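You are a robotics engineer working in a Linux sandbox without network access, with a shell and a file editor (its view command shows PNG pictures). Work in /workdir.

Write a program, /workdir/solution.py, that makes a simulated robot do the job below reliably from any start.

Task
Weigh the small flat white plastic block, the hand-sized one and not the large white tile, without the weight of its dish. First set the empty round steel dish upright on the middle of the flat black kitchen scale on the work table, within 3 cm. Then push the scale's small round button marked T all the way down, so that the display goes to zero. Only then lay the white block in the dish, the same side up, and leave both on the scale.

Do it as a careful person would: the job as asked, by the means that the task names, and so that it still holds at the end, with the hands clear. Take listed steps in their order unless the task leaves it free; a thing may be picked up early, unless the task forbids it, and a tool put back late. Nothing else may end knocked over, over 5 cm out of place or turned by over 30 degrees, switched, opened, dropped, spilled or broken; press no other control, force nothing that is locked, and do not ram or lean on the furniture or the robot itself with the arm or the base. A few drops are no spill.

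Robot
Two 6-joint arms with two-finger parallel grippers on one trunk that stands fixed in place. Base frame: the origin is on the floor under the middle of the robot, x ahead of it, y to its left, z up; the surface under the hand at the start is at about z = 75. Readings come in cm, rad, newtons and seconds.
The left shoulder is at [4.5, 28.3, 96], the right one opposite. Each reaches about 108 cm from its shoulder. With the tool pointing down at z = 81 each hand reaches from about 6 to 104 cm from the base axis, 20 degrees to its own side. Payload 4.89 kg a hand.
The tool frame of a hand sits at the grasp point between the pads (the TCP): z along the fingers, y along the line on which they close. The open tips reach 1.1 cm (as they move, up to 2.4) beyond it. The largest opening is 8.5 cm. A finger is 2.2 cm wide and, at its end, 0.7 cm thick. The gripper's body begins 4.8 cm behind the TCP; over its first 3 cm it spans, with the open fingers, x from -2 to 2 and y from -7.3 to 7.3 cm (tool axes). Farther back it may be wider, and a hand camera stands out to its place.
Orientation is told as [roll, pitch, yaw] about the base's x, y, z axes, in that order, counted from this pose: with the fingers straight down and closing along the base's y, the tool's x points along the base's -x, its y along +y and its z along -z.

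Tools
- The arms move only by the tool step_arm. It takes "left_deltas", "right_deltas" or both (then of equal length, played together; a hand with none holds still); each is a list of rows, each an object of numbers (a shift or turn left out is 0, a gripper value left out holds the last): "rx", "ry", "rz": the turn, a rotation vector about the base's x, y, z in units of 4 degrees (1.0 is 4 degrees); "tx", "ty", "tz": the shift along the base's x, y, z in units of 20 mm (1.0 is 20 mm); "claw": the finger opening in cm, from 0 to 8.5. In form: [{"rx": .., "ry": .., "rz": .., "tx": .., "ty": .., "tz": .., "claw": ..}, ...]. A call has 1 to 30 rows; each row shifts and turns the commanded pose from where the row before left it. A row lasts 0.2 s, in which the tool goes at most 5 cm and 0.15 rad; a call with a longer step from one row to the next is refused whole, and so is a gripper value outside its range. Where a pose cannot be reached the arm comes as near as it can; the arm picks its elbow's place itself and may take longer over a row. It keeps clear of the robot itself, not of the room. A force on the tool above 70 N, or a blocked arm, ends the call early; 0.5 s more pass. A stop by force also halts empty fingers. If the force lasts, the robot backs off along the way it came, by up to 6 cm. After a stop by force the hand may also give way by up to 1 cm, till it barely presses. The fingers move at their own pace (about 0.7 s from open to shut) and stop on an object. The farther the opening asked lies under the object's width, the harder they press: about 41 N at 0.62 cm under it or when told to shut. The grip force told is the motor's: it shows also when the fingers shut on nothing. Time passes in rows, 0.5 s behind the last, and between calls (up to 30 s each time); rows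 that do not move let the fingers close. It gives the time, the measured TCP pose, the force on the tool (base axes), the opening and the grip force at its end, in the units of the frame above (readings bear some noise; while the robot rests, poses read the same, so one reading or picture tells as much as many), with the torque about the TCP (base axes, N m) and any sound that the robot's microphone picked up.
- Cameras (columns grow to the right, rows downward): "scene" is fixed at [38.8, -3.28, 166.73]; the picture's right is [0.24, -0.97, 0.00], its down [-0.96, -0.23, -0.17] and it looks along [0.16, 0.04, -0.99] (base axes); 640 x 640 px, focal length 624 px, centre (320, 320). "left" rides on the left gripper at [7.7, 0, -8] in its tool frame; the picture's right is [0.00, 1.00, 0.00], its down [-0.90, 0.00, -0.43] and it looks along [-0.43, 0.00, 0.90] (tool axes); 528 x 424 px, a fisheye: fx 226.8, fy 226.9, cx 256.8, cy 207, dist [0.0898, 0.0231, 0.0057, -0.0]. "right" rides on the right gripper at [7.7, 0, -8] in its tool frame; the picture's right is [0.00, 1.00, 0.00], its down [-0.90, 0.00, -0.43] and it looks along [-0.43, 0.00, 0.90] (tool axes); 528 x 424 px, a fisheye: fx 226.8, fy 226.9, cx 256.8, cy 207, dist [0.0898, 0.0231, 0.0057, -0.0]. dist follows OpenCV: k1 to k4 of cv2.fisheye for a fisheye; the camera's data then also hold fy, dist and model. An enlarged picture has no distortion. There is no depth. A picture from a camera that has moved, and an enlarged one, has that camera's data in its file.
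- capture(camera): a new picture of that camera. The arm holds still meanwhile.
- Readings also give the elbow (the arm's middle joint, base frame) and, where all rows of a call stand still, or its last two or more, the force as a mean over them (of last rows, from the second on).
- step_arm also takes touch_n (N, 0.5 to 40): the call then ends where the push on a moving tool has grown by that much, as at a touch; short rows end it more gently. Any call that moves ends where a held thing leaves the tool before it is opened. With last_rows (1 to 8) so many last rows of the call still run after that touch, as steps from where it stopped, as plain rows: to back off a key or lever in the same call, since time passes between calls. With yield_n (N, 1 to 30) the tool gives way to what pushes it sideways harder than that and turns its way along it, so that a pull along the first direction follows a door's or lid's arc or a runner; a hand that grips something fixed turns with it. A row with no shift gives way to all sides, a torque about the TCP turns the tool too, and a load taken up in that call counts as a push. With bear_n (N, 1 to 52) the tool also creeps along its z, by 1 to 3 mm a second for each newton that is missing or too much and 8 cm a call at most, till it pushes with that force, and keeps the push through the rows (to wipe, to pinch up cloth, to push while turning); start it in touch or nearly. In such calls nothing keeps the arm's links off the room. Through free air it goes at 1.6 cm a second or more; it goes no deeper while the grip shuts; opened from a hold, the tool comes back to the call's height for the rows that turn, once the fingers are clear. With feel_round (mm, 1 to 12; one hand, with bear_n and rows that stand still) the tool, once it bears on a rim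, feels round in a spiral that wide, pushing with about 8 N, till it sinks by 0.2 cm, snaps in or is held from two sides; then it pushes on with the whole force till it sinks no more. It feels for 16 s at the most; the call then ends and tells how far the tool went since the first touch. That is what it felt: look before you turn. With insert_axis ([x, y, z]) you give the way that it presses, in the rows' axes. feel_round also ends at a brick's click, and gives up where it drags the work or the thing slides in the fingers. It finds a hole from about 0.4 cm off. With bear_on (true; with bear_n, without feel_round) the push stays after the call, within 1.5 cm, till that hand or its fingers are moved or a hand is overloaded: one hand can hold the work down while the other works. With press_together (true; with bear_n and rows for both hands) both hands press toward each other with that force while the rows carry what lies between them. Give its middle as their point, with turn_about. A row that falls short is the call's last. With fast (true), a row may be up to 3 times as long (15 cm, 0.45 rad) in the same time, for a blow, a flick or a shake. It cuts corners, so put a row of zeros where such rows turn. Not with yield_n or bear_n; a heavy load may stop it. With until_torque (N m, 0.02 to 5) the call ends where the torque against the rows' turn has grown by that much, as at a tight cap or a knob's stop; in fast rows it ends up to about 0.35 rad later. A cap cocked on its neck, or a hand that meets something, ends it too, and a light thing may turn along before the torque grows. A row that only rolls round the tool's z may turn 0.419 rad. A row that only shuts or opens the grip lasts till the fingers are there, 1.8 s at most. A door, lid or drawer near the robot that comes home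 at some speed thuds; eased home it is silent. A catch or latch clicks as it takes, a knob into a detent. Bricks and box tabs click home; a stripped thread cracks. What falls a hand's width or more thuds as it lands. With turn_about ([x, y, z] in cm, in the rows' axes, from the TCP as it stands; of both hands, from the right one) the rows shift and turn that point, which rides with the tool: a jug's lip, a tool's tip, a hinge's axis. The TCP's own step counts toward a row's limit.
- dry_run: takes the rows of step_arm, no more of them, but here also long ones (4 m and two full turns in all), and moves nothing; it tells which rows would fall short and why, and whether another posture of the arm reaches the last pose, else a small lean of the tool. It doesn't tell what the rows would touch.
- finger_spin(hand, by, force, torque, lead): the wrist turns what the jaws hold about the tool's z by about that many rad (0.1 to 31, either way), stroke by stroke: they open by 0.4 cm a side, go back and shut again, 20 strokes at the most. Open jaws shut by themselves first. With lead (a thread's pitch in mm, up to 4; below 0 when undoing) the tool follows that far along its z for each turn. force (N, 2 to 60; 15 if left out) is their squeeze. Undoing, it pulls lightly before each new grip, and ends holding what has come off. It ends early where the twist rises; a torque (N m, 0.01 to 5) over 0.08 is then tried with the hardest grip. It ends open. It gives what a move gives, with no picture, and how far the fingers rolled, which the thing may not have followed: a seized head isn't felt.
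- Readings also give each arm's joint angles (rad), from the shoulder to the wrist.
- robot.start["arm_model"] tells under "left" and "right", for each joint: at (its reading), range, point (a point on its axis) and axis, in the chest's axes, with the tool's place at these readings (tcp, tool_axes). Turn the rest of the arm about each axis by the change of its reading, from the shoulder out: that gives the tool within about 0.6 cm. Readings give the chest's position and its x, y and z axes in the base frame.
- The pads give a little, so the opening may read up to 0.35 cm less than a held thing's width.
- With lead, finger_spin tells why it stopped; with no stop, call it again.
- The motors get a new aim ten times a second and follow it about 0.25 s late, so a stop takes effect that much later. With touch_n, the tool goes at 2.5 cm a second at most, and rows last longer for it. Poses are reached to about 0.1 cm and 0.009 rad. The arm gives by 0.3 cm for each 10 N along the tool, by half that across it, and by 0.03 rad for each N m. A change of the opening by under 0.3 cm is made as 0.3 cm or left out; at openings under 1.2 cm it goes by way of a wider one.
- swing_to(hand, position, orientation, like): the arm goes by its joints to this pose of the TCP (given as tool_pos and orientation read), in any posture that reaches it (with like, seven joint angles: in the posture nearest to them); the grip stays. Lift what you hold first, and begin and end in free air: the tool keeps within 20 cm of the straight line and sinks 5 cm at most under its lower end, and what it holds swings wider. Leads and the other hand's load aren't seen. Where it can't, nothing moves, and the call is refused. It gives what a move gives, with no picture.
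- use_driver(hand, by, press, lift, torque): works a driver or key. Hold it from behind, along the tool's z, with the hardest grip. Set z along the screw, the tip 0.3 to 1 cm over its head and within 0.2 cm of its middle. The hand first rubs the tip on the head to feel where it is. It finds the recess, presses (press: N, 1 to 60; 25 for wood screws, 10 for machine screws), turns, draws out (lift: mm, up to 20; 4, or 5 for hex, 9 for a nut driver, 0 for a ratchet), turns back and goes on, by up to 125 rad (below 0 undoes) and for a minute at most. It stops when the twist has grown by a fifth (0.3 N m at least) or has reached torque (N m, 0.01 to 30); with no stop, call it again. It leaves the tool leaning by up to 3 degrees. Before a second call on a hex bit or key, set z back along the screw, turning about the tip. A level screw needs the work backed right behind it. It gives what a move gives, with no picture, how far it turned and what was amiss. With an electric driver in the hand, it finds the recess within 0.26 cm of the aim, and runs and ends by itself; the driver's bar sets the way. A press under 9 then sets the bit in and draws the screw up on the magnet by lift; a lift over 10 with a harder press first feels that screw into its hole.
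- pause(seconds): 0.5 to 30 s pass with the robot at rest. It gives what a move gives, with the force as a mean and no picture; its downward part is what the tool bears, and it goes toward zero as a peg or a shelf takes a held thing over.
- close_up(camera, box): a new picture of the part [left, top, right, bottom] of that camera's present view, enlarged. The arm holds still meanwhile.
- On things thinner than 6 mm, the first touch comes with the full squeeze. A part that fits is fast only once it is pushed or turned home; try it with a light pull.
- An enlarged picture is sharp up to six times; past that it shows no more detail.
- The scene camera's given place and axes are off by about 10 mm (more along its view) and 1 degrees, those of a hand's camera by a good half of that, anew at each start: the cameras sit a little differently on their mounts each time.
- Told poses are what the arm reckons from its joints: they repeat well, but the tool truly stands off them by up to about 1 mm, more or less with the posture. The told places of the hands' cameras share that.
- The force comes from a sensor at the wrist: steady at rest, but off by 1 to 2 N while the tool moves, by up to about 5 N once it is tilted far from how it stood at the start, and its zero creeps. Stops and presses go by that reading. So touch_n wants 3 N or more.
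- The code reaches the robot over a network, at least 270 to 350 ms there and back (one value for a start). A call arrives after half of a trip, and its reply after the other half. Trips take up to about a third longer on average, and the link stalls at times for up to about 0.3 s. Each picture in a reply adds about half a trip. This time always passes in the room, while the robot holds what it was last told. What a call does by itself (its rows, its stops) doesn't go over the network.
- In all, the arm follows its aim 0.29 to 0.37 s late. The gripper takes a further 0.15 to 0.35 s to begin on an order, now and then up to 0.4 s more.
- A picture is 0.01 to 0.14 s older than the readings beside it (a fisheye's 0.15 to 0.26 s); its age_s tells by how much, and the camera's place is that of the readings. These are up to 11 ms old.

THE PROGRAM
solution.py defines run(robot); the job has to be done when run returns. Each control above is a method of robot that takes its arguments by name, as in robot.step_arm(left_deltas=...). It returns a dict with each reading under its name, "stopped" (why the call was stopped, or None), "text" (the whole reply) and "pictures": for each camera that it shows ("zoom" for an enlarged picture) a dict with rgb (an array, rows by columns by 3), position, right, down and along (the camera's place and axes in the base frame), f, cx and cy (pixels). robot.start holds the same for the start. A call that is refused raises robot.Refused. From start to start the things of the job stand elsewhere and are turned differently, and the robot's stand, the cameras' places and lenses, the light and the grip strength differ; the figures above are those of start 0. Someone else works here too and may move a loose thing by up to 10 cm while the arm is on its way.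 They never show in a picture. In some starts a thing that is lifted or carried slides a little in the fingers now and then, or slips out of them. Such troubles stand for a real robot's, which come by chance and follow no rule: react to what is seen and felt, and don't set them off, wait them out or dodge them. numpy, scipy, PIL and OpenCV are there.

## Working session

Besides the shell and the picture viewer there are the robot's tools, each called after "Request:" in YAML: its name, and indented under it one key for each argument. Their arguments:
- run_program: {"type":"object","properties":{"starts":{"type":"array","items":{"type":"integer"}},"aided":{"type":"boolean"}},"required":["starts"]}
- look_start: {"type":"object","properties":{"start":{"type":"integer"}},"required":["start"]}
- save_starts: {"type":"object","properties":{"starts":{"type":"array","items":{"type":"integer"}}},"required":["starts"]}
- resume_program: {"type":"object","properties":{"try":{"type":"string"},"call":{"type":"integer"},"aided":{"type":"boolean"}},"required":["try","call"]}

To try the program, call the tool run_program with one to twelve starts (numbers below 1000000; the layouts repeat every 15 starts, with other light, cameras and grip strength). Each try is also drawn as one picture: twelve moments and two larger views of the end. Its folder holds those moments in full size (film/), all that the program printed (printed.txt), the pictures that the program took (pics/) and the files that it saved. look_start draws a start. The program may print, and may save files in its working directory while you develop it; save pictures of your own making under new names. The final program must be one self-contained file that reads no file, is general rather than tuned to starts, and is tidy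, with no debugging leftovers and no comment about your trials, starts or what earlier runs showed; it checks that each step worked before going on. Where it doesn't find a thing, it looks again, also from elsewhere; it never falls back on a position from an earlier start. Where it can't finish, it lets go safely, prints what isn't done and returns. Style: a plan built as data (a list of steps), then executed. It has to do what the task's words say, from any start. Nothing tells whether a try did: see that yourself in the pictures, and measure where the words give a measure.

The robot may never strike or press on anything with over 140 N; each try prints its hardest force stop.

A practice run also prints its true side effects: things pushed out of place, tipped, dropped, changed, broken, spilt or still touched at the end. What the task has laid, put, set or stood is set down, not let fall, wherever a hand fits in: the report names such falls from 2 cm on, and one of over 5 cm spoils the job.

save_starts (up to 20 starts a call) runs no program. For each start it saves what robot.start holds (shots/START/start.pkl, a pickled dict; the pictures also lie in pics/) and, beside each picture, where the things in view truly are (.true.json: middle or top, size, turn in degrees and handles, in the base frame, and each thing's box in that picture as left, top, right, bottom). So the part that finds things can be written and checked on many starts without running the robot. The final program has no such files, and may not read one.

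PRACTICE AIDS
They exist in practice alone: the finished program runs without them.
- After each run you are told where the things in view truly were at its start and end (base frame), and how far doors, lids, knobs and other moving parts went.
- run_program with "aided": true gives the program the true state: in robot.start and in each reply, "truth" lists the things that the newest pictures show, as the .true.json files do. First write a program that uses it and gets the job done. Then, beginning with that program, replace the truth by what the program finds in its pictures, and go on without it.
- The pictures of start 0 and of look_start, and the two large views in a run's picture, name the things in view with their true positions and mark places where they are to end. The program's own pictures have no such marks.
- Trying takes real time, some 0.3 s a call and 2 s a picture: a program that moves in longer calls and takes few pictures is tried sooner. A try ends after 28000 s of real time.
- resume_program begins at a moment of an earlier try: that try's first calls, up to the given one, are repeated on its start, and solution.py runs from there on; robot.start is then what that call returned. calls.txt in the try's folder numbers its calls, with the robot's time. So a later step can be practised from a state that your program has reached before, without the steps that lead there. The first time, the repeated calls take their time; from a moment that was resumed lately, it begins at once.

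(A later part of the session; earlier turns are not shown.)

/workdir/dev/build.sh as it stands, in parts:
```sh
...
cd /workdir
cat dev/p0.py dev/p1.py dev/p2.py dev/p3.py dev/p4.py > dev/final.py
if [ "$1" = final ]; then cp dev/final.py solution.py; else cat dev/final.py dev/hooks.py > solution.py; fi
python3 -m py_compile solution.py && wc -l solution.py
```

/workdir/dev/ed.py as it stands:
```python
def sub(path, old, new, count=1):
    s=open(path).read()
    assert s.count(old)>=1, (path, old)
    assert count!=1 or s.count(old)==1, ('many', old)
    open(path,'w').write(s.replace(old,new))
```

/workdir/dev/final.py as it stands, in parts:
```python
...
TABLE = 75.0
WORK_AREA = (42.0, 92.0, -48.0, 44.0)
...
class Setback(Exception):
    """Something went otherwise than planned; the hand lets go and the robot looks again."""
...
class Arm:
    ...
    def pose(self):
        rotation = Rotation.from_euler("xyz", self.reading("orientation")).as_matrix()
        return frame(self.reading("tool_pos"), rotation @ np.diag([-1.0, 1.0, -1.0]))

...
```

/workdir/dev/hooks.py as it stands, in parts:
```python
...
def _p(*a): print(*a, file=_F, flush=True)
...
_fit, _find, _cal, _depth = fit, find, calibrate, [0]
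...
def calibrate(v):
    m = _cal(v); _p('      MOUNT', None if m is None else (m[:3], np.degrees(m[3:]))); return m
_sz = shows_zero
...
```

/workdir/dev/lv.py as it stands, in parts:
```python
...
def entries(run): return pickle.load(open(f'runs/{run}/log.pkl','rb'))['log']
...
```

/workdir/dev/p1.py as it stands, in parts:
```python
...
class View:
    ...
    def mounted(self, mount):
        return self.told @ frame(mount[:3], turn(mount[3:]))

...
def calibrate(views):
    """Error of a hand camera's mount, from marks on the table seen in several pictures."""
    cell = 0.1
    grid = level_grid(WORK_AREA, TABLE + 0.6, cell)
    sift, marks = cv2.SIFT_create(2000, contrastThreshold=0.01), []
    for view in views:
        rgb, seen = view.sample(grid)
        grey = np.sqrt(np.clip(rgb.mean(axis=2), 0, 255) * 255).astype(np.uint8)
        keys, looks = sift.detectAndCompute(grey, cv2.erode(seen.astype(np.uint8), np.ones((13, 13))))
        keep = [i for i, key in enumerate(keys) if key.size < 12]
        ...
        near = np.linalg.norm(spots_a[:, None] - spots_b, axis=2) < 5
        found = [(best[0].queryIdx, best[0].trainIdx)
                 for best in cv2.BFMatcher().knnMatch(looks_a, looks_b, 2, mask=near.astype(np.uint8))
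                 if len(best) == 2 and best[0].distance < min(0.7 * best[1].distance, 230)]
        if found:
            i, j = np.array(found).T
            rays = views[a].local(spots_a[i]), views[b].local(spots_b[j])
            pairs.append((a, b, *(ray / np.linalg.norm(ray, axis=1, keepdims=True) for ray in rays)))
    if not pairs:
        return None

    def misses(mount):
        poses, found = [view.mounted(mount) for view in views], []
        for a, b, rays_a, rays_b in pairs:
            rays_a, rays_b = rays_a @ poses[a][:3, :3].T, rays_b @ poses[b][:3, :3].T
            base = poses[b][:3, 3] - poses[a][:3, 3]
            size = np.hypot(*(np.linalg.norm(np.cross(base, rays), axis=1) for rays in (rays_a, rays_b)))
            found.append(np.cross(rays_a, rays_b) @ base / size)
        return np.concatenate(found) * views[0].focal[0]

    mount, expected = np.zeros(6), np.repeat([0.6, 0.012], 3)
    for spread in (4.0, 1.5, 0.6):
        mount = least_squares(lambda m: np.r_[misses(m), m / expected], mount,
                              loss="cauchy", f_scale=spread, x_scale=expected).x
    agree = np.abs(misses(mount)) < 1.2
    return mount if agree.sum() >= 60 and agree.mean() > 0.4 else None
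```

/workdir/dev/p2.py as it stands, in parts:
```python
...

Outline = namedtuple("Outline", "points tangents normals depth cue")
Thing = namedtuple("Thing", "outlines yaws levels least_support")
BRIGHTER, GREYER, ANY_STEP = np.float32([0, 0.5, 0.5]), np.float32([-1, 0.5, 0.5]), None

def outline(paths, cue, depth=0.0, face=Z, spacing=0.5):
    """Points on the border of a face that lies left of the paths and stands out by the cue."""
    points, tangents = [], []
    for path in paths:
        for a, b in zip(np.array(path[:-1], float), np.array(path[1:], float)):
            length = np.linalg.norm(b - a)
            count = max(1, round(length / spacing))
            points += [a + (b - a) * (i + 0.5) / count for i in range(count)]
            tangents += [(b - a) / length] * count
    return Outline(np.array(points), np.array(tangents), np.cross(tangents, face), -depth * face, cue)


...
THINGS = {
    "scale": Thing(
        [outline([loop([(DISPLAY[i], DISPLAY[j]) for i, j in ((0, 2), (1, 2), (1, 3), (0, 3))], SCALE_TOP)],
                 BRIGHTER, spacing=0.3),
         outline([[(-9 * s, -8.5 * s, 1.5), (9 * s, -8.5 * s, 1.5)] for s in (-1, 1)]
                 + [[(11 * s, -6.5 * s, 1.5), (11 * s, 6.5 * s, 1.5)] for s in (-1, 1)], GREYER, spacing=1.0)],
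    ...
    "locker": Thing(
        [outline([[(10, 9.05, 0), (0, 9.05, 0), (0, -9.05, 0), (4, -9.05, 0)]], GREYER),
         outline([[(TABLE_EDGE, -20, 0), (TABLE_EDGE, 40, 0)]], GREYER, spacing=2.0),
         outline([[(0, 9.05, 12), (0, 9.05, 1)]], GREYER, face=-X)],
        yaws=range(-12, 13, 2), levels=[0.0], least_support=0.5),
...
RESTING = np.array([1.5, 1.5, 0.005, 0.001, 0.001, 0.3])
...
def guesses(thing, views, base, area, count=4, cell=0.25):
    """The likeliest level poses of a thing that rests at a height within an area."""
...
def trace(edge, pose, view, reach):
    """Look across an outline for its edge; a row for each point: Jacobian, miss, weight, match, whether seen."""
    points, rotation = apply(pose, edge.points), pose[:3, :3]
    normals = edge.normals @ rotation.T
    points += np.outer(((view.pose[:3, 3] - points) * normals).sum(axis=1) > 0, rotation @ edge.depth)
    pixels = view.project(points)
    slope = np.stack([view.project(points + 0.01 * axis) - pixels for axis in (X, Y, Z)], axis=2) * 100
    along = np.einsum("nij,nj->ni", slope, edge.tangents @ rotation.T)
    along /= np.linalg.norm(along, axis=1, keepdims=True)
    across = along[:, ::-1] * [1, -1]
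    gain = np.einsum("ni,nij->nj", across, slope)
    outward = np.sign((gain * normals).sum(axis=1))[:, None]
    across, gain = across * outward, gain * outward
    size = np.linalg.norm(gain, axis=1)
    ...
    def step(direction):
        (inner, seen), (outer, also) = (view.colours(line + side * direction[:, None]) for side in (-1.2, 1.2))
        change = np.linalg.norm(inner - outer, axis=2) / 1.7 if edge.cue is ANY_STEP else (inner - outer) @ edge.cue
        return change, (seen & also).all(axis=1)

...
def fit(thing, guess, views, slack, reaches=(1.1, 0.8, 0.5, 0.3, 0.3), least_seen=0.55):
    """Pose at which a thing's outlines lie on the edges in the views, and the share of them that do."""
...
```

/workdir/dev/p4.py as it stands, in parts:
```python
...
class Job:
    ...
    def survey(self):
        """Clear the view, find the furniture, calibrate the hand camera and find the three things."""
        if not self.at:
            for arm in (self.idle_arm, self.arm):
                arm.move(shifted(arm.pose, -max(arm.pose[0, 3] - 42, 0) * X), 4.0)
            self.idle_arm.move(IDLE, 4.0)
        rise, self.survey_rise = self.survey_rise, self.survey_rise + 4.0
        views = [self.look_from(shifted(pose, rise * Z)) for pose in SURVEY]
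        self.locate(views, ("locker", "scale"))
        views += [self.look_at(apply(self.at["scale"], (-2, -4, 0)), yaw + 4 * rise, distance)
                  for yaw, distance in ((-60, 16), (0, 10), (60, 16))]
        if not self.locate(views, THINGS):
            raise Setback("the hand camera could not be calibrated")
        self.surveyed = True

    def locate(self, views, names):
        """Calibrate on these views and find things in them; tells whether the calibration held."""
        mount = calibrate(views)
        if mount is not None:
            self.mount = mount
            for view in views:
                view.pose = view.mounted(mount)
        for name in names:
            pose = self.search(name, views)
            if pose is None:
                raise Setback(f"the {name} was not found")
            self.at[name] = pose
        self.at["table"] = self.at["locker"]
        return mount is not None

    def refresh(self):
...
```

View /workdir/dev/v.png

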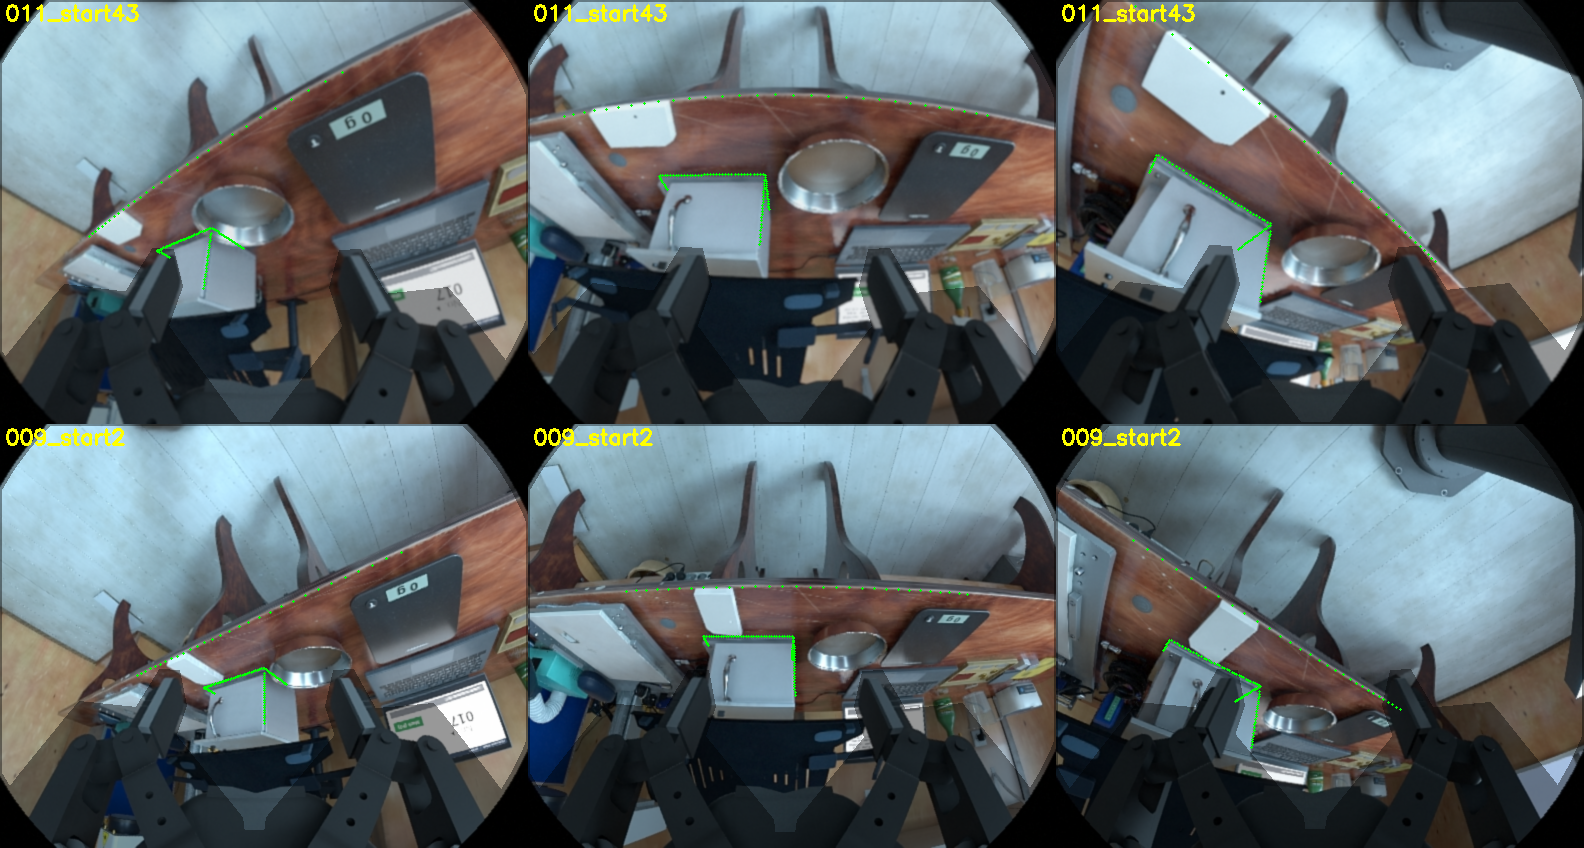

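```bash
cd /workdir && python3 - <<'E'
exec(open('dev/ed.py').read())
Q='dev/p2.py'
sub(Q,'"points tangents normals depth cue")','"points tangents normals depth cue side")')
sub(Q,'''def outline(paths, cue, depth=0.0, face=Z, spacing=0.5):
    """Points on the border of a face that lies left of the paths and stands out by the cue."""''','''def outline(paths, cue, depth=0.0, face=Z, spacing=0.5, side=0):
    """Points on the border of a face that lies left of the paths and stands out by the cue.

    With a side, the border shows only from outside the face (1) or only from inside it (-1).
    """''')
sub(Q,'-depth * face, cue)','-depth * face, cue, side)')
sub(Q,'(0, -9.05, 0), (4, -9.05, 0)]], GREYER),','(0, -9.05, 0), (4, -9.05, 0)]], GREYER, side=1),')
sub(Q,'GREYER, face=-X)],','GREYER, face=-X, spacing=0.3, side=-1)],')
sub(Q,'''    points += np.outer(((view.pose[:3, 3] - points) * normals).sum(axis=1) > 0, rotation @ edge.depth)
''','''    outside = ((view.pose[:3, 3] - points) * normals).sum(axis=1)
    points += np.outer(outside > 0, rotation @ edge.depth)
''')
sub(Q,'return change, (seen & also).all(axis=1)','return change, (seen & also).all(axis=1) & (edge.side * outside >= 0)')
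sub('dev/p1.py','''    """Error of a hand camera's mount, from marks on the table seen in several pictures."""''','''    """Error of a hand camera's mount from marks seen in several pictures, and how many marks bear it out."""''')
sub('dev/p1.py','''    if not pairs:
        return None
''','''    if not pairs:
        return np.zeros(6), 0
''')
sub('dev/p1.py','return mount if agree.sum() >= 60 and agree.mean() > 0.4 else None','return mount, agree.sum() if agree.mean() > 0.4 else 0')
P='dev/p4.py'
sub(P,'''        """Calibrate on these views and find things in them; tells whether the calibration held."""
        mount = calibrate(views)
        if mount is not None:
            self.mount = mount
            for view in views:
                view.pose = view.mounted(mount)
''','''        """Calibrate the camera on these views, by at least so many marks, and find things in them."""
        mount, marks = calibrate(views)
        if marks < least_marks:
            raise Setback("the hand camera could not be calibrated")
        self.mount = mount
        for view in views:
            view.pose = view.mounted(mount)
''')
sub(P,'def locate(self, views, names):','def locate(self, views, names, least_marks):')
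sub(P,'''        return mount is not None
''','')
sub(P,'''self.locate(views, ("locker", "scale"))''','''self.locate(views, ("locker", "scale"), 10)''')
sub(P,'''        if not self.locate(views, THINGS):
            raise Setback("the hand camera could not be calibrated")
''','''        self.locate(views, THINGS, 50)
''')
sub('dev/hooks.py',"m = _cal(v); _p('      MOUNT', None if m is None else (m[:3], np.degrees(m[3:]))); return m","m, n = _cal(v); _p('      MOUNT', n, m[:3], np.degrees(m[3:])); return m, n")
E
dev/build.sh; cat > dev/t14.py <<'E'
import re,glob,sys
exec(open('dev/lv.py').read().split("if __name__")[0])
for d in sorted(sum((glob.glob(f'runs/{r}_start*') for r in sys.argv[1:]),[])):
    L=entries(d[5:]); e=L[7]; sc=np.array(e['truth']['kitchen scale']['centre']); tr=np.array([sc[0]-.3,sc[1]-38.5]); th=THINGS['locker']
    m4,n4=calibrate([view(x,np.zeros(6)) for x in L[:4]]); print(d[5:],n4,end=' ')
    for V in ([view(x,m4) for x in L[:4]],[view(x,e['mount']) for x in L[:7]]):
        F=[fit(th,g,V,RESTING) for g,_ in guesses(th,V,TABLE,WORK_AREA,count=8)]
        p,s=max(F[:4],key=lambda f:f[1]); fp,fs=max([f for f in F if np.linalg.norm(f[0][:2,3]-tr)>3.5] or [(np.eye(4),0)],key=lambda f:f[1])
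        print('|',(p[:2,3]-tr).round(1),'%.2f'%s,'false %.2f'%fs,(fp[:2,3]-tr).round(),end=' ')
    print()
E
python3 dev/t14.py 009 011
```

```text
1190 solution.py
009_start0 140 | [-0.1 -0. ] 0.73 false 0.63 [-0. -4.] | [-0.   0.1] 0.71 false 0.65 [-0. -4.] 
009_start1 50 | [-0.   0.2] 0.76 false 0.56 [-11. -29.] | [-0.2  0.1] 0.74 false 0.54 [-11. -29.] 
009_start2 113 | [-0.9 -0.2] 0.68 false 0.59 [-12. -29.] | [-0.1 -0.1] 0.66 false 0.51 [-0. -5.] 
009_start3 167 | [-0.2  0.1] 0.75 false 0.53 [-0. -7.] | [-0.1  0.2] 0.75 false 0.51 [-0. -7.] 
009_start4 159 | [-1.4 -0.2] 0.64 false 0.62 [-12. -29.] | [-0.3 -0.2] 0.71 false 0.57 [-0. -4.] 
009_start5 103 | [-0.5 -0.2] 0.76 false 0.63 [-11. -29.] | [ 0.1 -0.1] 0.77 false 0.55 [ 0. -4.] 
009_start6 82 | [-0.6 -0.2] 0.74 false 0.53 [-1. -8.] | [-0.1 -0.1] 0.72 false 0.58 [-0. -4.] 
009_start7 57 | [-2.3 -0.4] 0.58 false 0.56 [-12. -29.] | [-0.2 -0. ] 0.77 false 0.55 [-11. -29.] 
011_start30 180 | [-0.5 -0.5] 0.75 false 0.58 [-0. -7.] | [-0.  -0.3] 0.71 false 0.65 [-0. -4.] 
011_start33 69 | [-0.2  0. ] 0.74 false 0.60 [-0. -4.] | [-0.2  0.1] 0.73 false 0.59 [-0. -4.] 
011_start38 73 | [-0.5  0. ] 0.69 false 0.50 [-0.  7.] | [-0.2  0. ] 0.69 false 0.54 [-0.  4.] 
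011_start39 134 | [0.2 0.1] 0.80 false 0.56 [0. 6.] | [-0.1  0. ] 0.73 false 0.55 [-0. -6.] 
011_start40 62 | [-0.2 -0.1] 0.71 false 0.60 [-0. -4.] | [-0.5 -0.1] 0.67 false 0.59 [-0. -4.] 
011_start41 82 | [0. 0.] 0.80 false 0.56 [-11. -29.] | [0.1 0. ] 0.78 false 0.54 [-11. -29.] 
011_start42 106 | [-0.5 -0.2] 0.76 false 0.48 [-1.  5.] | [-0.2 -0.1] 0.75 false 0.55 [-0. -4.] 
011_start43 87 | [0.1 0.1] 0.67 false 0.54 [ 0. -4.] | [-0.1  0.1] 0.65 false 0.55 [-0. -4.] 
011_start44 157 | [-0.6 -0.3] 0.76 false 0.58 [-1. -6.] | [-0.2 -0.2] 0.71 false 0.60 [-0. -4.] 
```

```bash
cd /workdir && cat dev/p0.py dev/p1.py && cat dev/build.sh
```

```text
"""Weigh the white block: dish onto the scale, tare, block into the dish.

Lengths are in cm and poses are 4 x 4 matrices in the robot's base frame.
"""
from collections import Counter, namedtuple
from functools import lru_cache
from itertools import combinations, product

import cv2
import numpy as np
from scipy.optimize import least_squares
from scipy.spatial.transform import Rotation

TABLE = 75.0
WORK_AREA = (42.0, 92.0, -48.0, 44.0)
X, Y, Z = np.eye(3)


class Setback(Exception):
    """Something went otherwise than planned; the hand lets go and the robot looks again."""


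# ---------------------------------------------------------------- geometry

def turn(axis, degrees=None):
    """Rotation about an axis, or by a rotation vector if no angle is given."""
    vector = np.array(axis, float) * (1.0 if degrees is None else np.radians(degrees))
    return cv2.Rodrigues(vector)[0]


def frame(position=(0, 0, 0), rotation=np.eye(3)):
    pose = np.eye(4)
    pose[:3, :3], pose[:3, 3] = rotation, position
    return pose


def flat(x, y, z, yaw=0.0):
    return frame((x, y, z), turn(Z, yaw))


def tool(position, yaw=0.0, lean=0.0):
    """Hand pose with the fingers down; a positive lean tips it towards its camera."""
    return frame(position, turn(Z, yaw) @ turn(Y, -lean) @ np.diag([-1.0, 1.0, -1.0]))


def shifted(pose, offset):
    return frame(pose[:3, 3] + offset, pose[:3, :3])


def backed(pose, distance):
    """Hand pose drawn back along the fingers."""
    return shifted(pose, -distance * pose[:3, 2])


def inverse(pose):
    return np.linalg.inv(pose)


def apply(pose, points):
    return np.asarray(points, float) @ pose[:3, :3].T + pose[:3, 3]


def difference(start, end):
    """Shift and rotation vector that lead from one pose to another."""
    spin = Rotation.from_matrix(end[:3, :3] @ start[:3, :3].T).as_rotvec()
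    return end[:3, 3] - start[:3, 3], spin


def nudged(pose, shift, spin):
    return frame(pose[:3, 3] + shift, turn(spin) @ pose[:3, :3])


def yaw_of(pose):
    return np.degrees(np.arctan2(pose[1, 0], pose[0, 0]))


def tilt_of(pose):
    return np.degrees(np.arccos(np.clip(pose[2, 2], -1, 1)))


def apart(a, b):
    """Level distance between two poses."""
    return np.linalg.norm(a[:2, 3] - b[:2, 3])


def tip_reach(opening):
    """How far the finger tips stand beyond the TCP; they swing on 5.7 cm links."""
    return np.sqrt(5.7 ** 2 - (opening / 2 - 0.62) ** 2) - 3.3


def corners(low, high):
    return np.array(list(product(*zip(low, high))), float)


# ---------------------------------------------------------------- pictures

class View:
    """A picture from a hand camera, with the hand's own fingers masked out."""

    def __init__(self, picture, hand_pose, opening, mount=np.zeros(6)):
        self.hand_pose, self.opening = hand_pose, opening
        self.focal = np.array([picture["f"], picture.get("fy", picture["f"])])
        self.middle = np.array([picture["cx"], picture["cy"]])
        self.dist = picture.get("dist") if picture.get("model") == "fisheye" else None
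        axes = np.array([picture[key] for key in ("right", "down", "along")], float).T
        self.told = frame(picture["position"], Rotation.from_matrix(axes).as_matrix())
        self.pose = self.mounted(mount)
        self.rgb = cv2.GaussianBlur(picture["rgb"].astype(np.float32), None, 0.6)
        self.valid = self.unmasked()

    def mounted(self, mount):
        return self.told @ frame(mount[:3], turn(mount[3:]))

    def local(self, points):
        return (np.asarray(points, float) - self.pose[:3, 3]) @ self.pose[:3, :3]

    def project(self, points):
        local = self.local(points)
        radius = np.hypot(local[..., 0], local[..., 1]) + 1e-9
        angle = np.arctan2(radius, local[..., 2])
        if self.dist is None:
            bent = np.tan(np.minimum(angle, 1.5))
        else:
            bent = angle * np.polyval([*self.dist[::-1], 1.0], angle ** 2)
        return local[..., :2] * (bent / radius)[..., None] * self.focal + self.middle

    def unmasked(self):
        height, width = self.rgb.shape[:2]
        valid = np.zeros((height, width), np.uint8)
        if self.dist is None:
            valid[2:-2, 2:-2] = 1
        else:
            lit = cv2.blur(self.rgb.max(axis=2), (5, 5))[:height // 3] > 12
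            rows, columns = np.nonzero(lit)
            reach = np.percentile(np.hypot(columns - self.middle[0], rows - self.middle[1]), 99.5)
            cv2.circle(valid, tuple(int(v) for v in self.middle), int(reach) - 4, 1, -1)
            valid[:2] = valid[-2:] = valid[:, :2] = valid[:, -2:] = 0
        half, tip = self.opening / 2, tip_reach(self.opening)
        parts = [corners((-2, -2.5, -9), (2, 2.5, -6.5))]
        for side in (-1, 1):
            parts += [corners((-1.3, side * (half - 0.15), tip - 4), (1.3, side * (half + 1), tip + 0.25)),
                      np.r_[corners((-2, side * (half - 0.4), tip - 4), (2, side * (half + 3.3), tip - 3.4)),
                            corners((-2, side * 0.3, -8), (2, side * 7.5, -6))]]
        for part in parts:
            cv2.fillConvexPoly(valid, self.hull(apply(self.hand_pose, part)), 0)
        return valid

    def hull(self, points):
        return cv2.convexHull(self.project(points).astype(np.int32))

    def hide(self, points):
        """Mask out what stands in the way within these points."""
        cv2.fillConvexPoly(self.valid, self.hull(points), 0)

    def colours(self, pixels):
        """Colours at a 2-D array of pixels, and which of them show the room."""
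        pixels = pixels.astype(np.float32)
        return (cv2.remap(self.rgb, pixels, None, cv2.INTER_LINEAR),
                cv2.remap(self.valid, pixels, None, cv2.INTER_NEAREST) > 0)

    def sample(self, points):
        return self.colours(self.project(points))


def level_grid(area, height, cell):
    """Points of a level plane; rows run along x and columns along y."""
    x, y = np.meshgrid(np.arange(area[0], area[1], cell), np.arange(area[2], area[3], cell), indexing="ij")
    return np.stack([x, y, np.full_like(x, height)], axis=-1)


def calibrate(views):
    """Error of a hand camera's mount from marks seen in several pictures, and how many marks bear it out."""
    cell = 0.1
    grid = level_grid(WORK_AREA, TABLE + 0.6, cell)
    sift, marks = cv2.SIFT_create(2000, contrastThreshold=0.01), []
    for view in views:
        rgb, seen = view.sample(grid)
        grey = np.sqrt(np.clip(rgb.mean(axis=2), 0, 255) * 255).astype(np.uint8)
        keys, looks = sift.detectAndCompute(grey, cv2.erode(seen.astype(np.uint8), np.ones((13, 13))))
        keep = [i for i, key in enumerate(keys) if key.size < 12]
        spots = np.array([keys[i].pt[::-1] for i in keep]).reshape(-1, 2) - 0.25
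        marks.append((grid[0, 0] + np.pad(spots * cell, ((0, 0), (0, 1))), looks[keep] if keep else None))
    pairs = []
    for a, b in combinations(range(len(views)), 2):
        (spots_a, looks_a), (spots_b, looks_b) = marks[a], marks[b]
        if min(len(spots_a), len(spots_b)) < 2:
            continue
        near = np.linalg.norm(spots_a[:, None] - spots_b, axis=2) < 5
        found = [(best[0].queryIdx, best[0].trainIdx)
                 for best in cv2.BFMatcher().knnMatch(looks_a, looks_b, 2, mask=near.astype(np.uint8))
                 if len(best) == 2 and best[0].distance < min(0.7 * best[1].distance, 230)]
        if found:
            i, j = np.array(found).T
            rays = views[a].local(spots_a[i]), views[b].local(spots_b[j])
            pairs.append((a, b, *(ray / np.linalg.norm(ray, axis=1, keepdims=True) for ray in rays)))
    if not pairs:
        return np.zeros(6), 0

    def misses(mount):
        poses, found = [view.mounted(mount) for view in views], []
        for a, b, rays_a, rays_b in pairs:
            rays_a, rays_b = rays_a @ poses[a][:3, :3].T, rays_b @ poses[b][:3, :3].T
            base = poses[b][:3, 3] - poses[a][:3, 3]
            size = np.hypot(*(np.linalg.norm(np.cross(base, rays), axis=1) for rays in (rays_a, rays_b)))
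            found.append(np.cross(rays_a, rays_b) @ base / size)
        return np.concatenate(found) * views[0].focal[0]

    mount, expected = np.zeros(6), np.repeat([0.6, 0.012], 3)
    for spread in (4.0, 1.5, 0.6):
        mount = least_squares(lambda m: np.r_[misses(m), m / expected], mount,
                              loss="cauchy", f_scale=spread, x_scale=expected).x
    agree = np.abs(misses(mount)) < 1.2
    return mount, agree.sum() if agree.mean() > 0.4 else 0

#!/bin/bash
cd /workdir
cat dev/p0.py dev/p1.py dev/p2.py dev/p3.py dev/p4.py > dev/final.py
if [ "$1" = final ]; then cp dev/final.py solution.py; else cat dev/final.py dev/hooks.py > solution.py; fi
python3 -m py_compile solution.py && wc -l solution.py
```

```bash
cd /workdir && cat dev/p2.py
```

```text
# ---------------------------------------------------------------- finding things

Outline = namedtuple("Outline", "points tangents normals depth cue side")
Thing = namedtuple("Thing", "outlines yaws levels least_support")
BRIGHTER, GREYER, ANY_STEP = np.float32([0, 0.5, 0.5]), np.float32([-1, 0.5, 0.5]), None


def outline(paths, cue, depth=0.0, face=Z, spacing=0.5, side=0):
    """Points on the border of a face that lies left of the paths and stands out by the cue.

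    With a side, the border shows only from outside the face (1) or only from inside it (-1).
    """
    points, tangents = [], []
    for path in paths:
        for a, b in zip(np.array(path[:-1], float), np.array(path[1:], float)):
            length = np.linalg.norm(b - a)
            count = max(1, round(length / spacing))
            points += [a + (b - a) * (i + 0.5) / count for i in range(count)]
            tangents += [(b - a) / length] * count
    return Outline(np.array(points), np.array(tangents), np.cross(tangents, face), -depth * face, cue, side)


def loop(spots, height):
    return [(x, y, height) for x, y in [*spots, spots[0]]]


def ring(radius, count):
    angles = np.arange(count) * 2 * np.pi / count
    return radius * np.c_[np.cos(angles), np.sin(angles)]


# Each thing has its origin in the middle of its underside.
SCALE_TOP, PAN, BUTTON = 1.8, (1.5, 0.0, 1.8), (-8.6, -5.5, 2.1)
DISPLAY = (-9.78, -7.32, -3.0, 3.0)
DISH_TOP, DISH_RIM, DISH_FLOOR, DISH_FLOOR_RADIUS = 4.15, 7.5, 1.15, 6.35
BLOCK_TOP, BLOCK_WIDTH = 1.4, 6.2
BLOCK_CORNERS = [(-2.85, -5.8), (3.0, -5.55), (3.15, 3.45), (2.25, 4.95), (-3.1, 5.6)]
TABLE_EDGE = -13.4

THINGS = {
    "scale": Thing(
        [outline([loop([(DISPLAY[i], DISPLAY[j]) for i, j in ((0, 2), (1, 2), (1, 3), (0, 3))], SCALE_TOP)],
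                 BRIGHTER, spacing=0.3),
         outline([[(-9 * s, -8.5 * s, 1.5), (9 * s, -8.5 * s, 1.5)] for s in (-1, 1)]
                 + [[(11 * s, -6.5 * s, 1.5), (11 * s, 6.5 * s, 1.5)] for s in (-1, 1)], GREYER, spacing=1.0)],
        yaws=range(0, 360, 4), levels=[0.0], least_support=0.62),
    "dish": Thing(
        [outline([loop(ring(DISH_RIM, 90), DISH_TOP)], ANY_STEP),
         outline([loop(ring(DISH_FLOOR_RADIUS, 30), DISH_FLOOR)], ANY_STEP, spacing=2.0)],
        yaws=[0], levels=[0.0, 0.9, 1.8], least_support=0.6),
    "block": Thing(
        [outline([loop(BLOCK_CORNERS, BLOCK_TOP)], BRIGHTER, BLOCK_TOP, spacing=0.4)],
        yaws=range(0, 360, 6), levels=[0.0, 1.5, 3.0, 4.8], least_support=0.75),
    "locker": Thing(
        [outline([[(10, 9.05, 0), (0, 9.05, 0), (0, -9.05, 0), (4, -9.05, 0)]], GREYER, side=1),
         outline([[(TABLE_EDGE, -20, 0), (TABLE_EDGE, 40, 0)]], GREYER, spacing=2.0),
         outline([[(0, 9.05, 12), (0, 9.05, 1)]], GREYER, face=-X, spacing=0.3, side=-1)],
        yaws=range(-12, 13, 2), levels=[0.0], least_support=0.5),
}

# How far a fit may take a thing from its guess: shifts in cm, then turns in rad.
RESTING = np.array([1.5, 1.5, 0.005, 0.001, 0.001, 0.3])
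LOOSE = np.array([1.0, 1.0, 0.5, 0.1, 0.1, 0.3])


def edge_field(views, edge, base, area, cell):
    """Outward direction of the edges that the views show at the height of an outline."""
    total, count = 0j, 0.0
    top = base + edge.points[0, 2]
    for view in views:
        for height, away in ((top, 1), (top + edge.depth[2], -1)) if edge.depth.any() else ((top, 0),):
            grid = level_grid(area, height, cell)
            rgb, seen = view.sample(grid)
            seen = cv2.erode(seen.astype(np.uint8), np.ones((5, 5))) > 0
            if edge.cue is ANY_STEP:
                rgb = cv2.GaussianBlur(np.sqrt(255 * rgb), None, 0.8)
                along_x, along_y = np.gradient(rgb, axis=(0, 1))
                slope = (along_x + 1j * along_y)
                field = (slope ** 2).mean(axis=2) / ((np.abs(slope) ** 2).mean(axis=2) + 4.0 ** 2)
            else:
                along_x, along_y = np.gradient(cv2.GaussianBlur(rgb @ edge.cue, None, 1.0))
                slope = -(along_x + 1j * along_y)
                field = slope / np.hypot(np.abs(slope), 8.0 if edge.cue is BRIGHTER else 4.0)
                sight = grid[..., :2] - view.pose[:2, 3]
                field *= away * (field.real * sight[..., 0] + field.imag * sight[..., 1]) >= 0
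            total = total + field * seen
            count = count + seen * (0.5 if away else 1.0)
    return (total / np.maximum(count, 1.0)).astype(np.complex64)


def guesses(thing, views, base, area, count=4, cell=0.25):
    """The likeliest level poses of a thing that rests at a height within an area."""
    border = int(max(np.abs(edge.points).max() for edge in thing.outlines) * 1.3 / cell) + 1
    wide = np.array(area) + min(border * cell, 14.0) * np.array([-1, 1, -1, 1])
    level = [edge for edge in thing.outlines if np.ptp(edge.points[:, 2]) < 1e-6]
    fields = [np.pad(edge_field(views, edge, base, wide, cell), border) for edge in level]
    grid = level_grid(area, base, cell)
    rows, columns = grid.shape[:2]
    origin = border + round((area[0] - wide[0]) / cell)
    best, best_yaw = np.full((rows, columns), -np.inf), np.zeros((rows, columns))
    for yaw in thing.yaws:
        score, rotation = np.zeros((rows, columns), np.float32), turn(Z, yaw)
        for edge, field in zip(level, fields):
            cells = origin + np.round(edge.points @ rotation.T / cell).astype(int)
            normals = (edge.normals @ rotation.T) @ np.array([1, -1j, 0])
            for (i, j, _), normal in zip(cells, np.complex64(normals ** (2 if edge.cue is ANY_STEP else 1))):
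                score += (field[i:i + rows, j:j + columns] * normal).real
        best_yaw[score > best] = yaw
        best = np.maximum(best, score)
    found = []
    for _ in range(count):
        i, j = np.unravel_index(best.argmax(), best.shape)
        found.append((flat(*grid[i, j], best_yaw[i, j]), best[i, j] / sum(len(edge.points) for edge in level)))
        best[np.linalg.norm(grid - grid[i, j], axis=2) < 2.0] = -np.inf
    return found


def trace(edge, pose, view, reach):
    """Look across an outline for its edge; a row for each point: Jacobian, miss, weight, match, whether seen."""
    points, rotation = apply(pose, edge.points), pose[:3, :3]
    normals = edge.normals @ rotation.T
    outside = ((view.pose[:3, 3] - points) * normals).sum(axis=1)
    points += np.outer(outside > 0, rotation @ edge.depth)
    pixels = view.project(points)
    slope = np.stack([view.project(points + 0.01 * axis) - pixels for axis in (X, Y, Z)], axis=2) * 100
    along = np.einsum("nij,nj->ni", slope, edge.tangents @ rotation.T)
    along /= np.linalg.norm(along, axis=1, keepdims=True)
    across = along[:, ::-1] * [1, -1]
    gain = np.einsum("ni,nij->nj", across, slope)
    outward = np.sign((gain * normals).sum(axis=1))[:, None]
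    across, gain = across * outward, gain * outward
    size = np.linalg.norm(gain, axis=1)
    share = np.linspace(-1, 1, 41)
    offsets = np.outer(np.maximum(reach * size, 3.0), share)
    line = pixels[:, None] + offsets[..., None] * across[:, None]

    def step(direction):
        (inner, seen), (outer, also) = (view.colours(line + side * direction[:, None]) for side in (-1.2, 1.2))
        change = np.linalg.norm(inner - outer, axis=2) / 1.7 if edge.cue is ANY_STEP else (inner - outer) @ edge.cue
        return change, (seen & also).all(axis=1) & (edge.side * outside >= 0)

    (contrast, seen), lengthwise = step(across), np.abs(step(along)[0])
    noise = np.hypot(0.7, 0.06 * size)
    sharp = (np.maximum(contrast, 0) ** 2 - lengthwise ** 2) / (contrast ** 2 + lengthwise ** 2 + 8.0 ** 2)
    match = np.where(np.abs(offsets) < 1.3 * noise[:, None], sharp, 0).max(axis=1)
    contrast = contrast - 0.5 * lengthwise
    peak = (contrast * (1 - 0.6 * share ** 2)).argmax(axis=1)
    index = np.arange(len(points))
    for _ in range(6):
        peak = np.clip(peak, 1, len(share) - 2)
        peak += np.stack([contrast[index, peak + i] for i in (-1, 0, 1)]).argmax(axis=0) - 1
    weight = np.clip(sharp[index, peak], 0, 1) * (np.abs(share[peak]) < 0.99)
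    jacobian = np.c_[gain, np.cross(points - pose[:3, 3], gain)] / noise[:, None]
    return np.c_[jacobian, offsets[index, peak] / noise, weight, match * seen, seen]


def trace_all(thing, pose, views, reach):
    """Jacobian, miss, weight and match of all points in view; a side in shadow may show only its upper edge."""
    traces = []
    for view, edge in product(views, thing.outlines):
        rows = trace(edge, pose, view, reach)
        if edge.depth.any() and reach < 0.4:
            upper = trace(edge._replace(depth=np.zeros(3)), pose, view, reach)
            upper[:, 8] *= 0.8
            rows = np.where(upper[:, 8:9] > rows[:, 8:9], upper, rows)
        traces.append(rows[rows[:, 9] > 0])
    rows = np.concatenate(traces)
    return (rows[:, :6], *rows[:, 6:9].T)


def fit(thing, guess, views, slack, reaches=(1.1, 0.8, 0.5, 0.3, 0.3), least_seen=0.55):
    """Pose at which a thing's outlines lie on the edges in the views, and the share of them that do."""
    pose = guess
    for reach in reaches:
        jacobian, miss, weight, _ = trace_all(thing, pose, views, reach)
        moved, change = np.concatenate(difference(guess, pose)), np.zeros(6)
        for spread in (8.0, 4.0, 2.0, 1.5, 1.5):
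            weighted = jacobian.T * weight / (1 + ((miss - jacobian @ change) / spread) ** 2) / 4
            change = np.linalg.solve(weighted @ jacobian + np.diag(slack ** -2.0), weighted @ miss - moved / slack ** 2)
        pose = nudged(pose, change[:3], change[3:])
    match = trace_all(thing, pose, views, 0.2)[3]
    return pose, match.sum() / max(len(match), least_seen * sum(len(edge.points) for edge in thing.outlines))


def refit(thing, pose, view, slack, other_guesses):
    """Fit close to a known pose; a fit from farther off has to be clearly better to be taken instead."""
    near = fit(thing, pose, [view], slack, (0.3, 0.3, 0.3, 0.2))
    far = max((fit(thing, guess, [view], slack) for guess in other_guesses), key=lambda found: found[1])
    return far if far[1] > max(near[1] + 0.08, thing.least_support) else near


def find(thing, views, area, supports):
    """Pose of a thing within an area, set level on a support where it rests on one; or None."""
    slack = LOOSE if len(thing.levels) > 1 else RESTING
    ranked = sorted((guess for level in thing.levels for guess in guesses(thing, views, TABLE + level, area)),
                    key=lambda guess: -guess[1])
    pose, support = max((fit(thing, guess, views, slack) for guess, _ in ranked[:5]), key=lambda found: found[1])
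    for height in supports:
        if abs(pose[2, 3] - height) < 0.6 and tilt_of(pose) < 6:
            level, level_support = fit(thing, flat(*pose[:2, 3], height, yaw_of(pose)), views, RESTING,
                                       (0.6, 0.3, 0.3))
            if level_support > support - 0.08:
                pose, support = level, level_support
    return pose if support >= thing.least_support else None


def shows_zero(view, scale):
    """Whether the display is in view and holds a single ring-shaped digit before its unit."""
    cell = 0.04
    grid = level_grid(np.array(DISPLAY) + [0.25, -0.25, 0.3, -0.3], SCALE_TOP, cell)
    rgb, seen = view.sample(apply(scale, grid))
    depth = cv2.morphologyEx(rgb.mean(axis=2), cv2.MORPH_BLACKHAT, np.ones((25, 25)))
    darkest = np.percentile(depth, 98)
    ink = depth > 0.45 * darkest
    columns = np.flatnonzero(ink.sum(axis=0) > 6)
    if not seen.all() or darkest < 15 or not len(columns) or not 2.5 < np.ptp(columns) * cell < 3.7:
        return False
    digit = ink[:, max(columns[-1] - round(1.15 / cell), 0):columns[-1] + 1]
    count, _, boxes, _ = cv2.connectedComponentsWithStats(np.pad(~digit, 1, constant_values=True).astype(np.uint8))
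    return bool((boxes[2:count, cv2.CC_STAT_HEIGHT] * cell > 0.7).any())
```

```bash
cd /workdir && cat dev/p3.py
```

```text
# ---------------------------------------------------------------- the arm

def rows_between(start, goal, stride, eased):
    """Rows for step_arm that go straight from one pose to another, at most a stride each."""
    shift, spin = difference(start, goal)
    count = max(np.linalg.norm(shift), 22 * np.linalg.norm(spin)) / stride
    share = np.linspace(0, 1, int(count * (1.5 if eased else 1.0)) + 2)
    if eased:
        share = share * share * (3 - 2 * share)
    whole = np.r_[shift / 2, np.degrees(spin) / 4]
    return [dict(zip(("tx", "ty", "tz", "rx", "ry", "rz"), (whole * part).tolist())) for part in np.diff(share)]


def beads(start, end, count, radius):
    """A row of spheres, each as x, y, z and radius."""
    return np.c_[np.linspace(start, end, count), np.full(count, radius)]


@lru_cache(maxsize=None)
def hand_spheres(opening):
    """Spheres that fill the hand and its camera, in the tool's axes."""
    half, tip = opening / 2, tip_reach(opening)
    parts = [beads((0, 0, -11.5), (0, 0, -27), 7, 3.9), beads((9, 0, -9.6), (4, 0, -11), 3, 2.2)]
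    for side, x in product((-1, 1), (-1, 0, 1)):
        pad, outer = (0.75 * x, side * (half + 0.35)), (x, side * (5.4 + 0.2 * half), -7.5)
        parts += [beads((*pad, tip - 0.4), (*pad, tip - 3.7), 5, 0.4),
                  beads((x, side * (half + 0.8), tip - 4.7), (x, side * 1.3, -7.5), 3, 1.0),
                  beads((x, side * (half + 2.05), tip - 4.7), outer, 4, 1.0),
                  beads(outer, (x, side * 3, -9.5), 3, 1.1),
                  beads((-4.4, side * 1.6, -10 + x), (-4.4, 0, -10 + x), 2, 1.3)]
    return np.concatenate(parts)


class Arm:
    """One arm: its readings, its kinematics and its moves."""

    def __init__(self, robot, side, readings):
        self.robot, self.side, self.readings = robot, side, readings
        model = robot.start["arm_model"][side]
        chest = frame(robot.start["chest position"], np.transpose(robot.start["chest axes"]))
        self.used = [i for i, axis in enumerate(model["axis"]) if any(axis)]
        self.zero, self.limits, points, axes = (np.array(model[key], float)[self.used]
                                                for key in ("at", "range", "point", "axis"))
        self.points = apply(chest, points)
        self.axes = axes @ chest[:3, :3].T / np.linalg.norm(axes, axis=1, keepdims=True)
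        self.home = chest @ frame(model["tcp"], Rotation.from_matrix(np.transpose(model["tool_axes"])).as_matrix())

    def reading(self, name):
        return self.readings[f"{self.side}_{name}"]

    @property
    def pose(self):
        rotation = Rotation.from_euler("xyz", self.reading("orientation")).as_matrix()
        return frame(self.reading("tool_pos"), rotation @ np.diag([-1.0, 1.0, -1.0]))

    @property
    def opening(self):
        return float(np.clip(self.reading("gripper_width"), 0, 8.5))

    def links(self, joints):
        """Hand pose, joint places and joint axes at these joint angles."""
        rotation, shift, points, axes = np.eye(3), np.zeros(3), [], []
        for point, axis, angle in zip(self.points, self.axes, joints - self.zero):
            points.append(rotation @ point + shift)
            axes.append(rotation @ axis)
            rotation = rotation @ turn(axis * angle)
            shift = points[-1] - rotation @ point
        return frame(shift, rotation) @ self.home, np.array(points), np.array(axes)

    def spheres(self, pose):
        """Spheres that fill the forearm and wrist with the hand at a pose; None if it is out of easy reach."""
        joints = np.array(self.reading("joint angles"))[self.used]
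        for _ in range(25):
            reached, points, axes = self.links(joints)
            shift, spin = difference(reached, pose)
            miss = np.r_[shift, 30 * spin]
            if np.linalg.norm(miss) < 0.1:
                break
            jacobian = np.c_[np.cross(axes, reached[:3, 3] - points), 30 * axes]
            change = np.linalg.solve(jacobian @ jacobian.T + np.eye(6), jacobian @ miss)
            joints = np.clip(joints + change / max(1.0, 2 * np.abs(change).max()), *(self.limits + [0.08, -0.08]).T)
        else:
            return None
        if joints[2] < 0.35 or not 0.4 < joints[4] < 2.75:
            return None
        elbow, first, second = points[2:5]
        outward = (first - second) / np.linalg.norm(first - second)
        return np.r_[beads(elbow, first, 9, 4.5), beads(first + 3 * outward, second, 5, 4.2),
                     beads(second, apply(pose, (0, 0, -24)), 4, 4.2)]

    def play(self, rows, **options):
        """Run rows in as many calls as they need; tells why they were stopped, if they were."""
        for first in range(0, len(rows), 30):
            try:
                reply = self.robot.step_arm(**{f"{self.side}_deltas": rows[first:first + 30]}, **options)
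            except self.robot.Refused as refusal:
                raise Setback(f"a move was refused: {refusal}")
            self.readings.update(reply)
            if reply["stopped"]:
                return reply["stopped"]
        return None

    def move(self, goal, stride=3.0):
        """Go straight to a pose and make sure of being there."""
        for attempt in range(3):
            shift, spin = difference(self.pose, goal)
            miss = max(np.linalg.norm(shift), 12 * np.linalg.norm(spin))
            if miss < 0.2 or (attempt == 2 and miss < 0.6):
                return
            stopped = attempt < 2 and self.play(rows_between(self.pose, goal, stride, eased=True))
            if stopped:
                raise Setback(f"the arm was stopped: {stopped}")
        raise Setback("the arm fell short of its goal")

    def feel(self, goal, force, stride=0.3):
        """Go slowly towards a pose; tells whether something was met on the way."""
        return bool(self.play(rows_between(self.pose, goal, stride, eased=False), touch_n=force))

    def bear(self, force, shift=(0, 0, 0), spin=(0, 0, 0)):
        """Push along the fingers with a force, while the hand stands or slides."""
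        rows = rows_between(self.pose, nudged(self.pose, shift, spin), 0.7, eased=False)
        stopped = self.play([{"tx": 0.0}] * 6 + rows + [{"tx": 0.0}] * 2, bear_n=force)
        if stopped:
            raise Setback(f"the push was stopped: {stopped}")

    def grip(self, opening):
        self.play([{"claw": float(opening)}] + [{"tx": 0.0}] * 3)


# ---------------------------------------------------------------- room to move

# Boxes, each as its low and its high corner in the frame of the thing that it is fixed to.
BOXES = {
    "table": [((TABLE_EDGE - 0.4, -60, -6), (60, 90, 0))],
    "locker": [
        ((-0.6, -9.2, 0), (15, 9.1, 13)),          # locker
        ((-1.3, -9.2, 12.8), (15, 9.1, 16.2)),     # its roof
        ((-3.3, -3, 5), (0, -1.6, 13.2)),          # its handle
        ((-2.5, -19.7, 15.8), (2.5, 21.2, 21)),    # lip of the laptop tray
        ((1, -23, 17.8), (6, 23.2, 26)),           # its clamps
        ((5, -19.7, 19), (22, 21.2, 35)),          # its bed
        ((-12.2, -55, 0), (30, -20.8, 3.6)),       # fixture with the tile
        ((-12, -50, 28), (25, -25.5, 55)),         # laser head
        ((7, -21, 0), (30, -9, 5)),                # leads
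        ((14.8, 25, 0), (38, 59, 2)),              # laptop
        ((34, 25, 0), (46, 59, 25)),               # its screen
        ((8, 57, 0), (35, 85, 3)),                 # tray of tags
    ],
    "scale": [((-11, -8.5, 0), (11, 8.5, SCALE_TOP))],
    "block": [((-3.1, -5.8, 0), (3.1, 5.6, BLOCK_TOP))],
}
DISH_SECTION = np.array([(0, DISH_FLOOR), (DISH_FLOOR_RADIUS, DISH_FLOOR), (6.2, 0), (7.0, 3.7), (DISH_RIM, DISH_TOP)])

# Points that stand for a thing while it is moved.
SKINS = {
    "dish": np.array([(x, y, z) for radius, z in ((6.3, 0), (DISH_RIM, DISH_TOP)) for x, y in ring(radius, 24)]),
    "block": np.array([(x, y, z) for z in (0, BLOCK_TOP)
                       for x, y in [*BLOCK_CORNERS, *THINGS["block"].outlines[0].points[::4, :2]]]),
}


def distances(name, pose, points):
    """Distance from each point to a thing; below zero inside a box."""
    local = apply(inverse(pose), points)
    if name == "dish":
        section = np.c_[np.hypot(local[:, 0], local[:, 1]), local[:, 2]][:, None] - DISH_SECTION[:-1]
        runs = np.diff(DISH_SECTION, axis=0)
        share = np.clip((section * runs).sum(axis=2) / (runs ** 2).sum(axis=1), 0, 1)
        return np.linalg.norm(section - share[..., None] * runs, axis=2).min(axis=1) - 0.1
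    low, high = np.array(BOXES[name], float).transpose(1, 0, 2)
    beyond = np.maximum(low - local[:, None], local[:, None] - high)
    return (np.linalg.norm(np.maximum(beyond, 0), axis=2) + np.minimum(beyond.max(axis=2), 0)).min(axis=1)


def poses_along(route, spacing=1.5):
    """Poses on the straight legs of a route, each with its distance from the start."""
    samples, covered = [], 0.0
    for start, end in zip(route[:-1], route[1:]):
        shift, spin = difference(start, end)
        length = np.linalg.norm(shift) + 12 * np.linalg.norm(spin)
        for share in np.linspace(0, 1, int(length / spacing) + 2)[1:]:
            samples.append((nudged(start, share * shift, share * spin), covered + share * length))
        covered += length
    return samples
```

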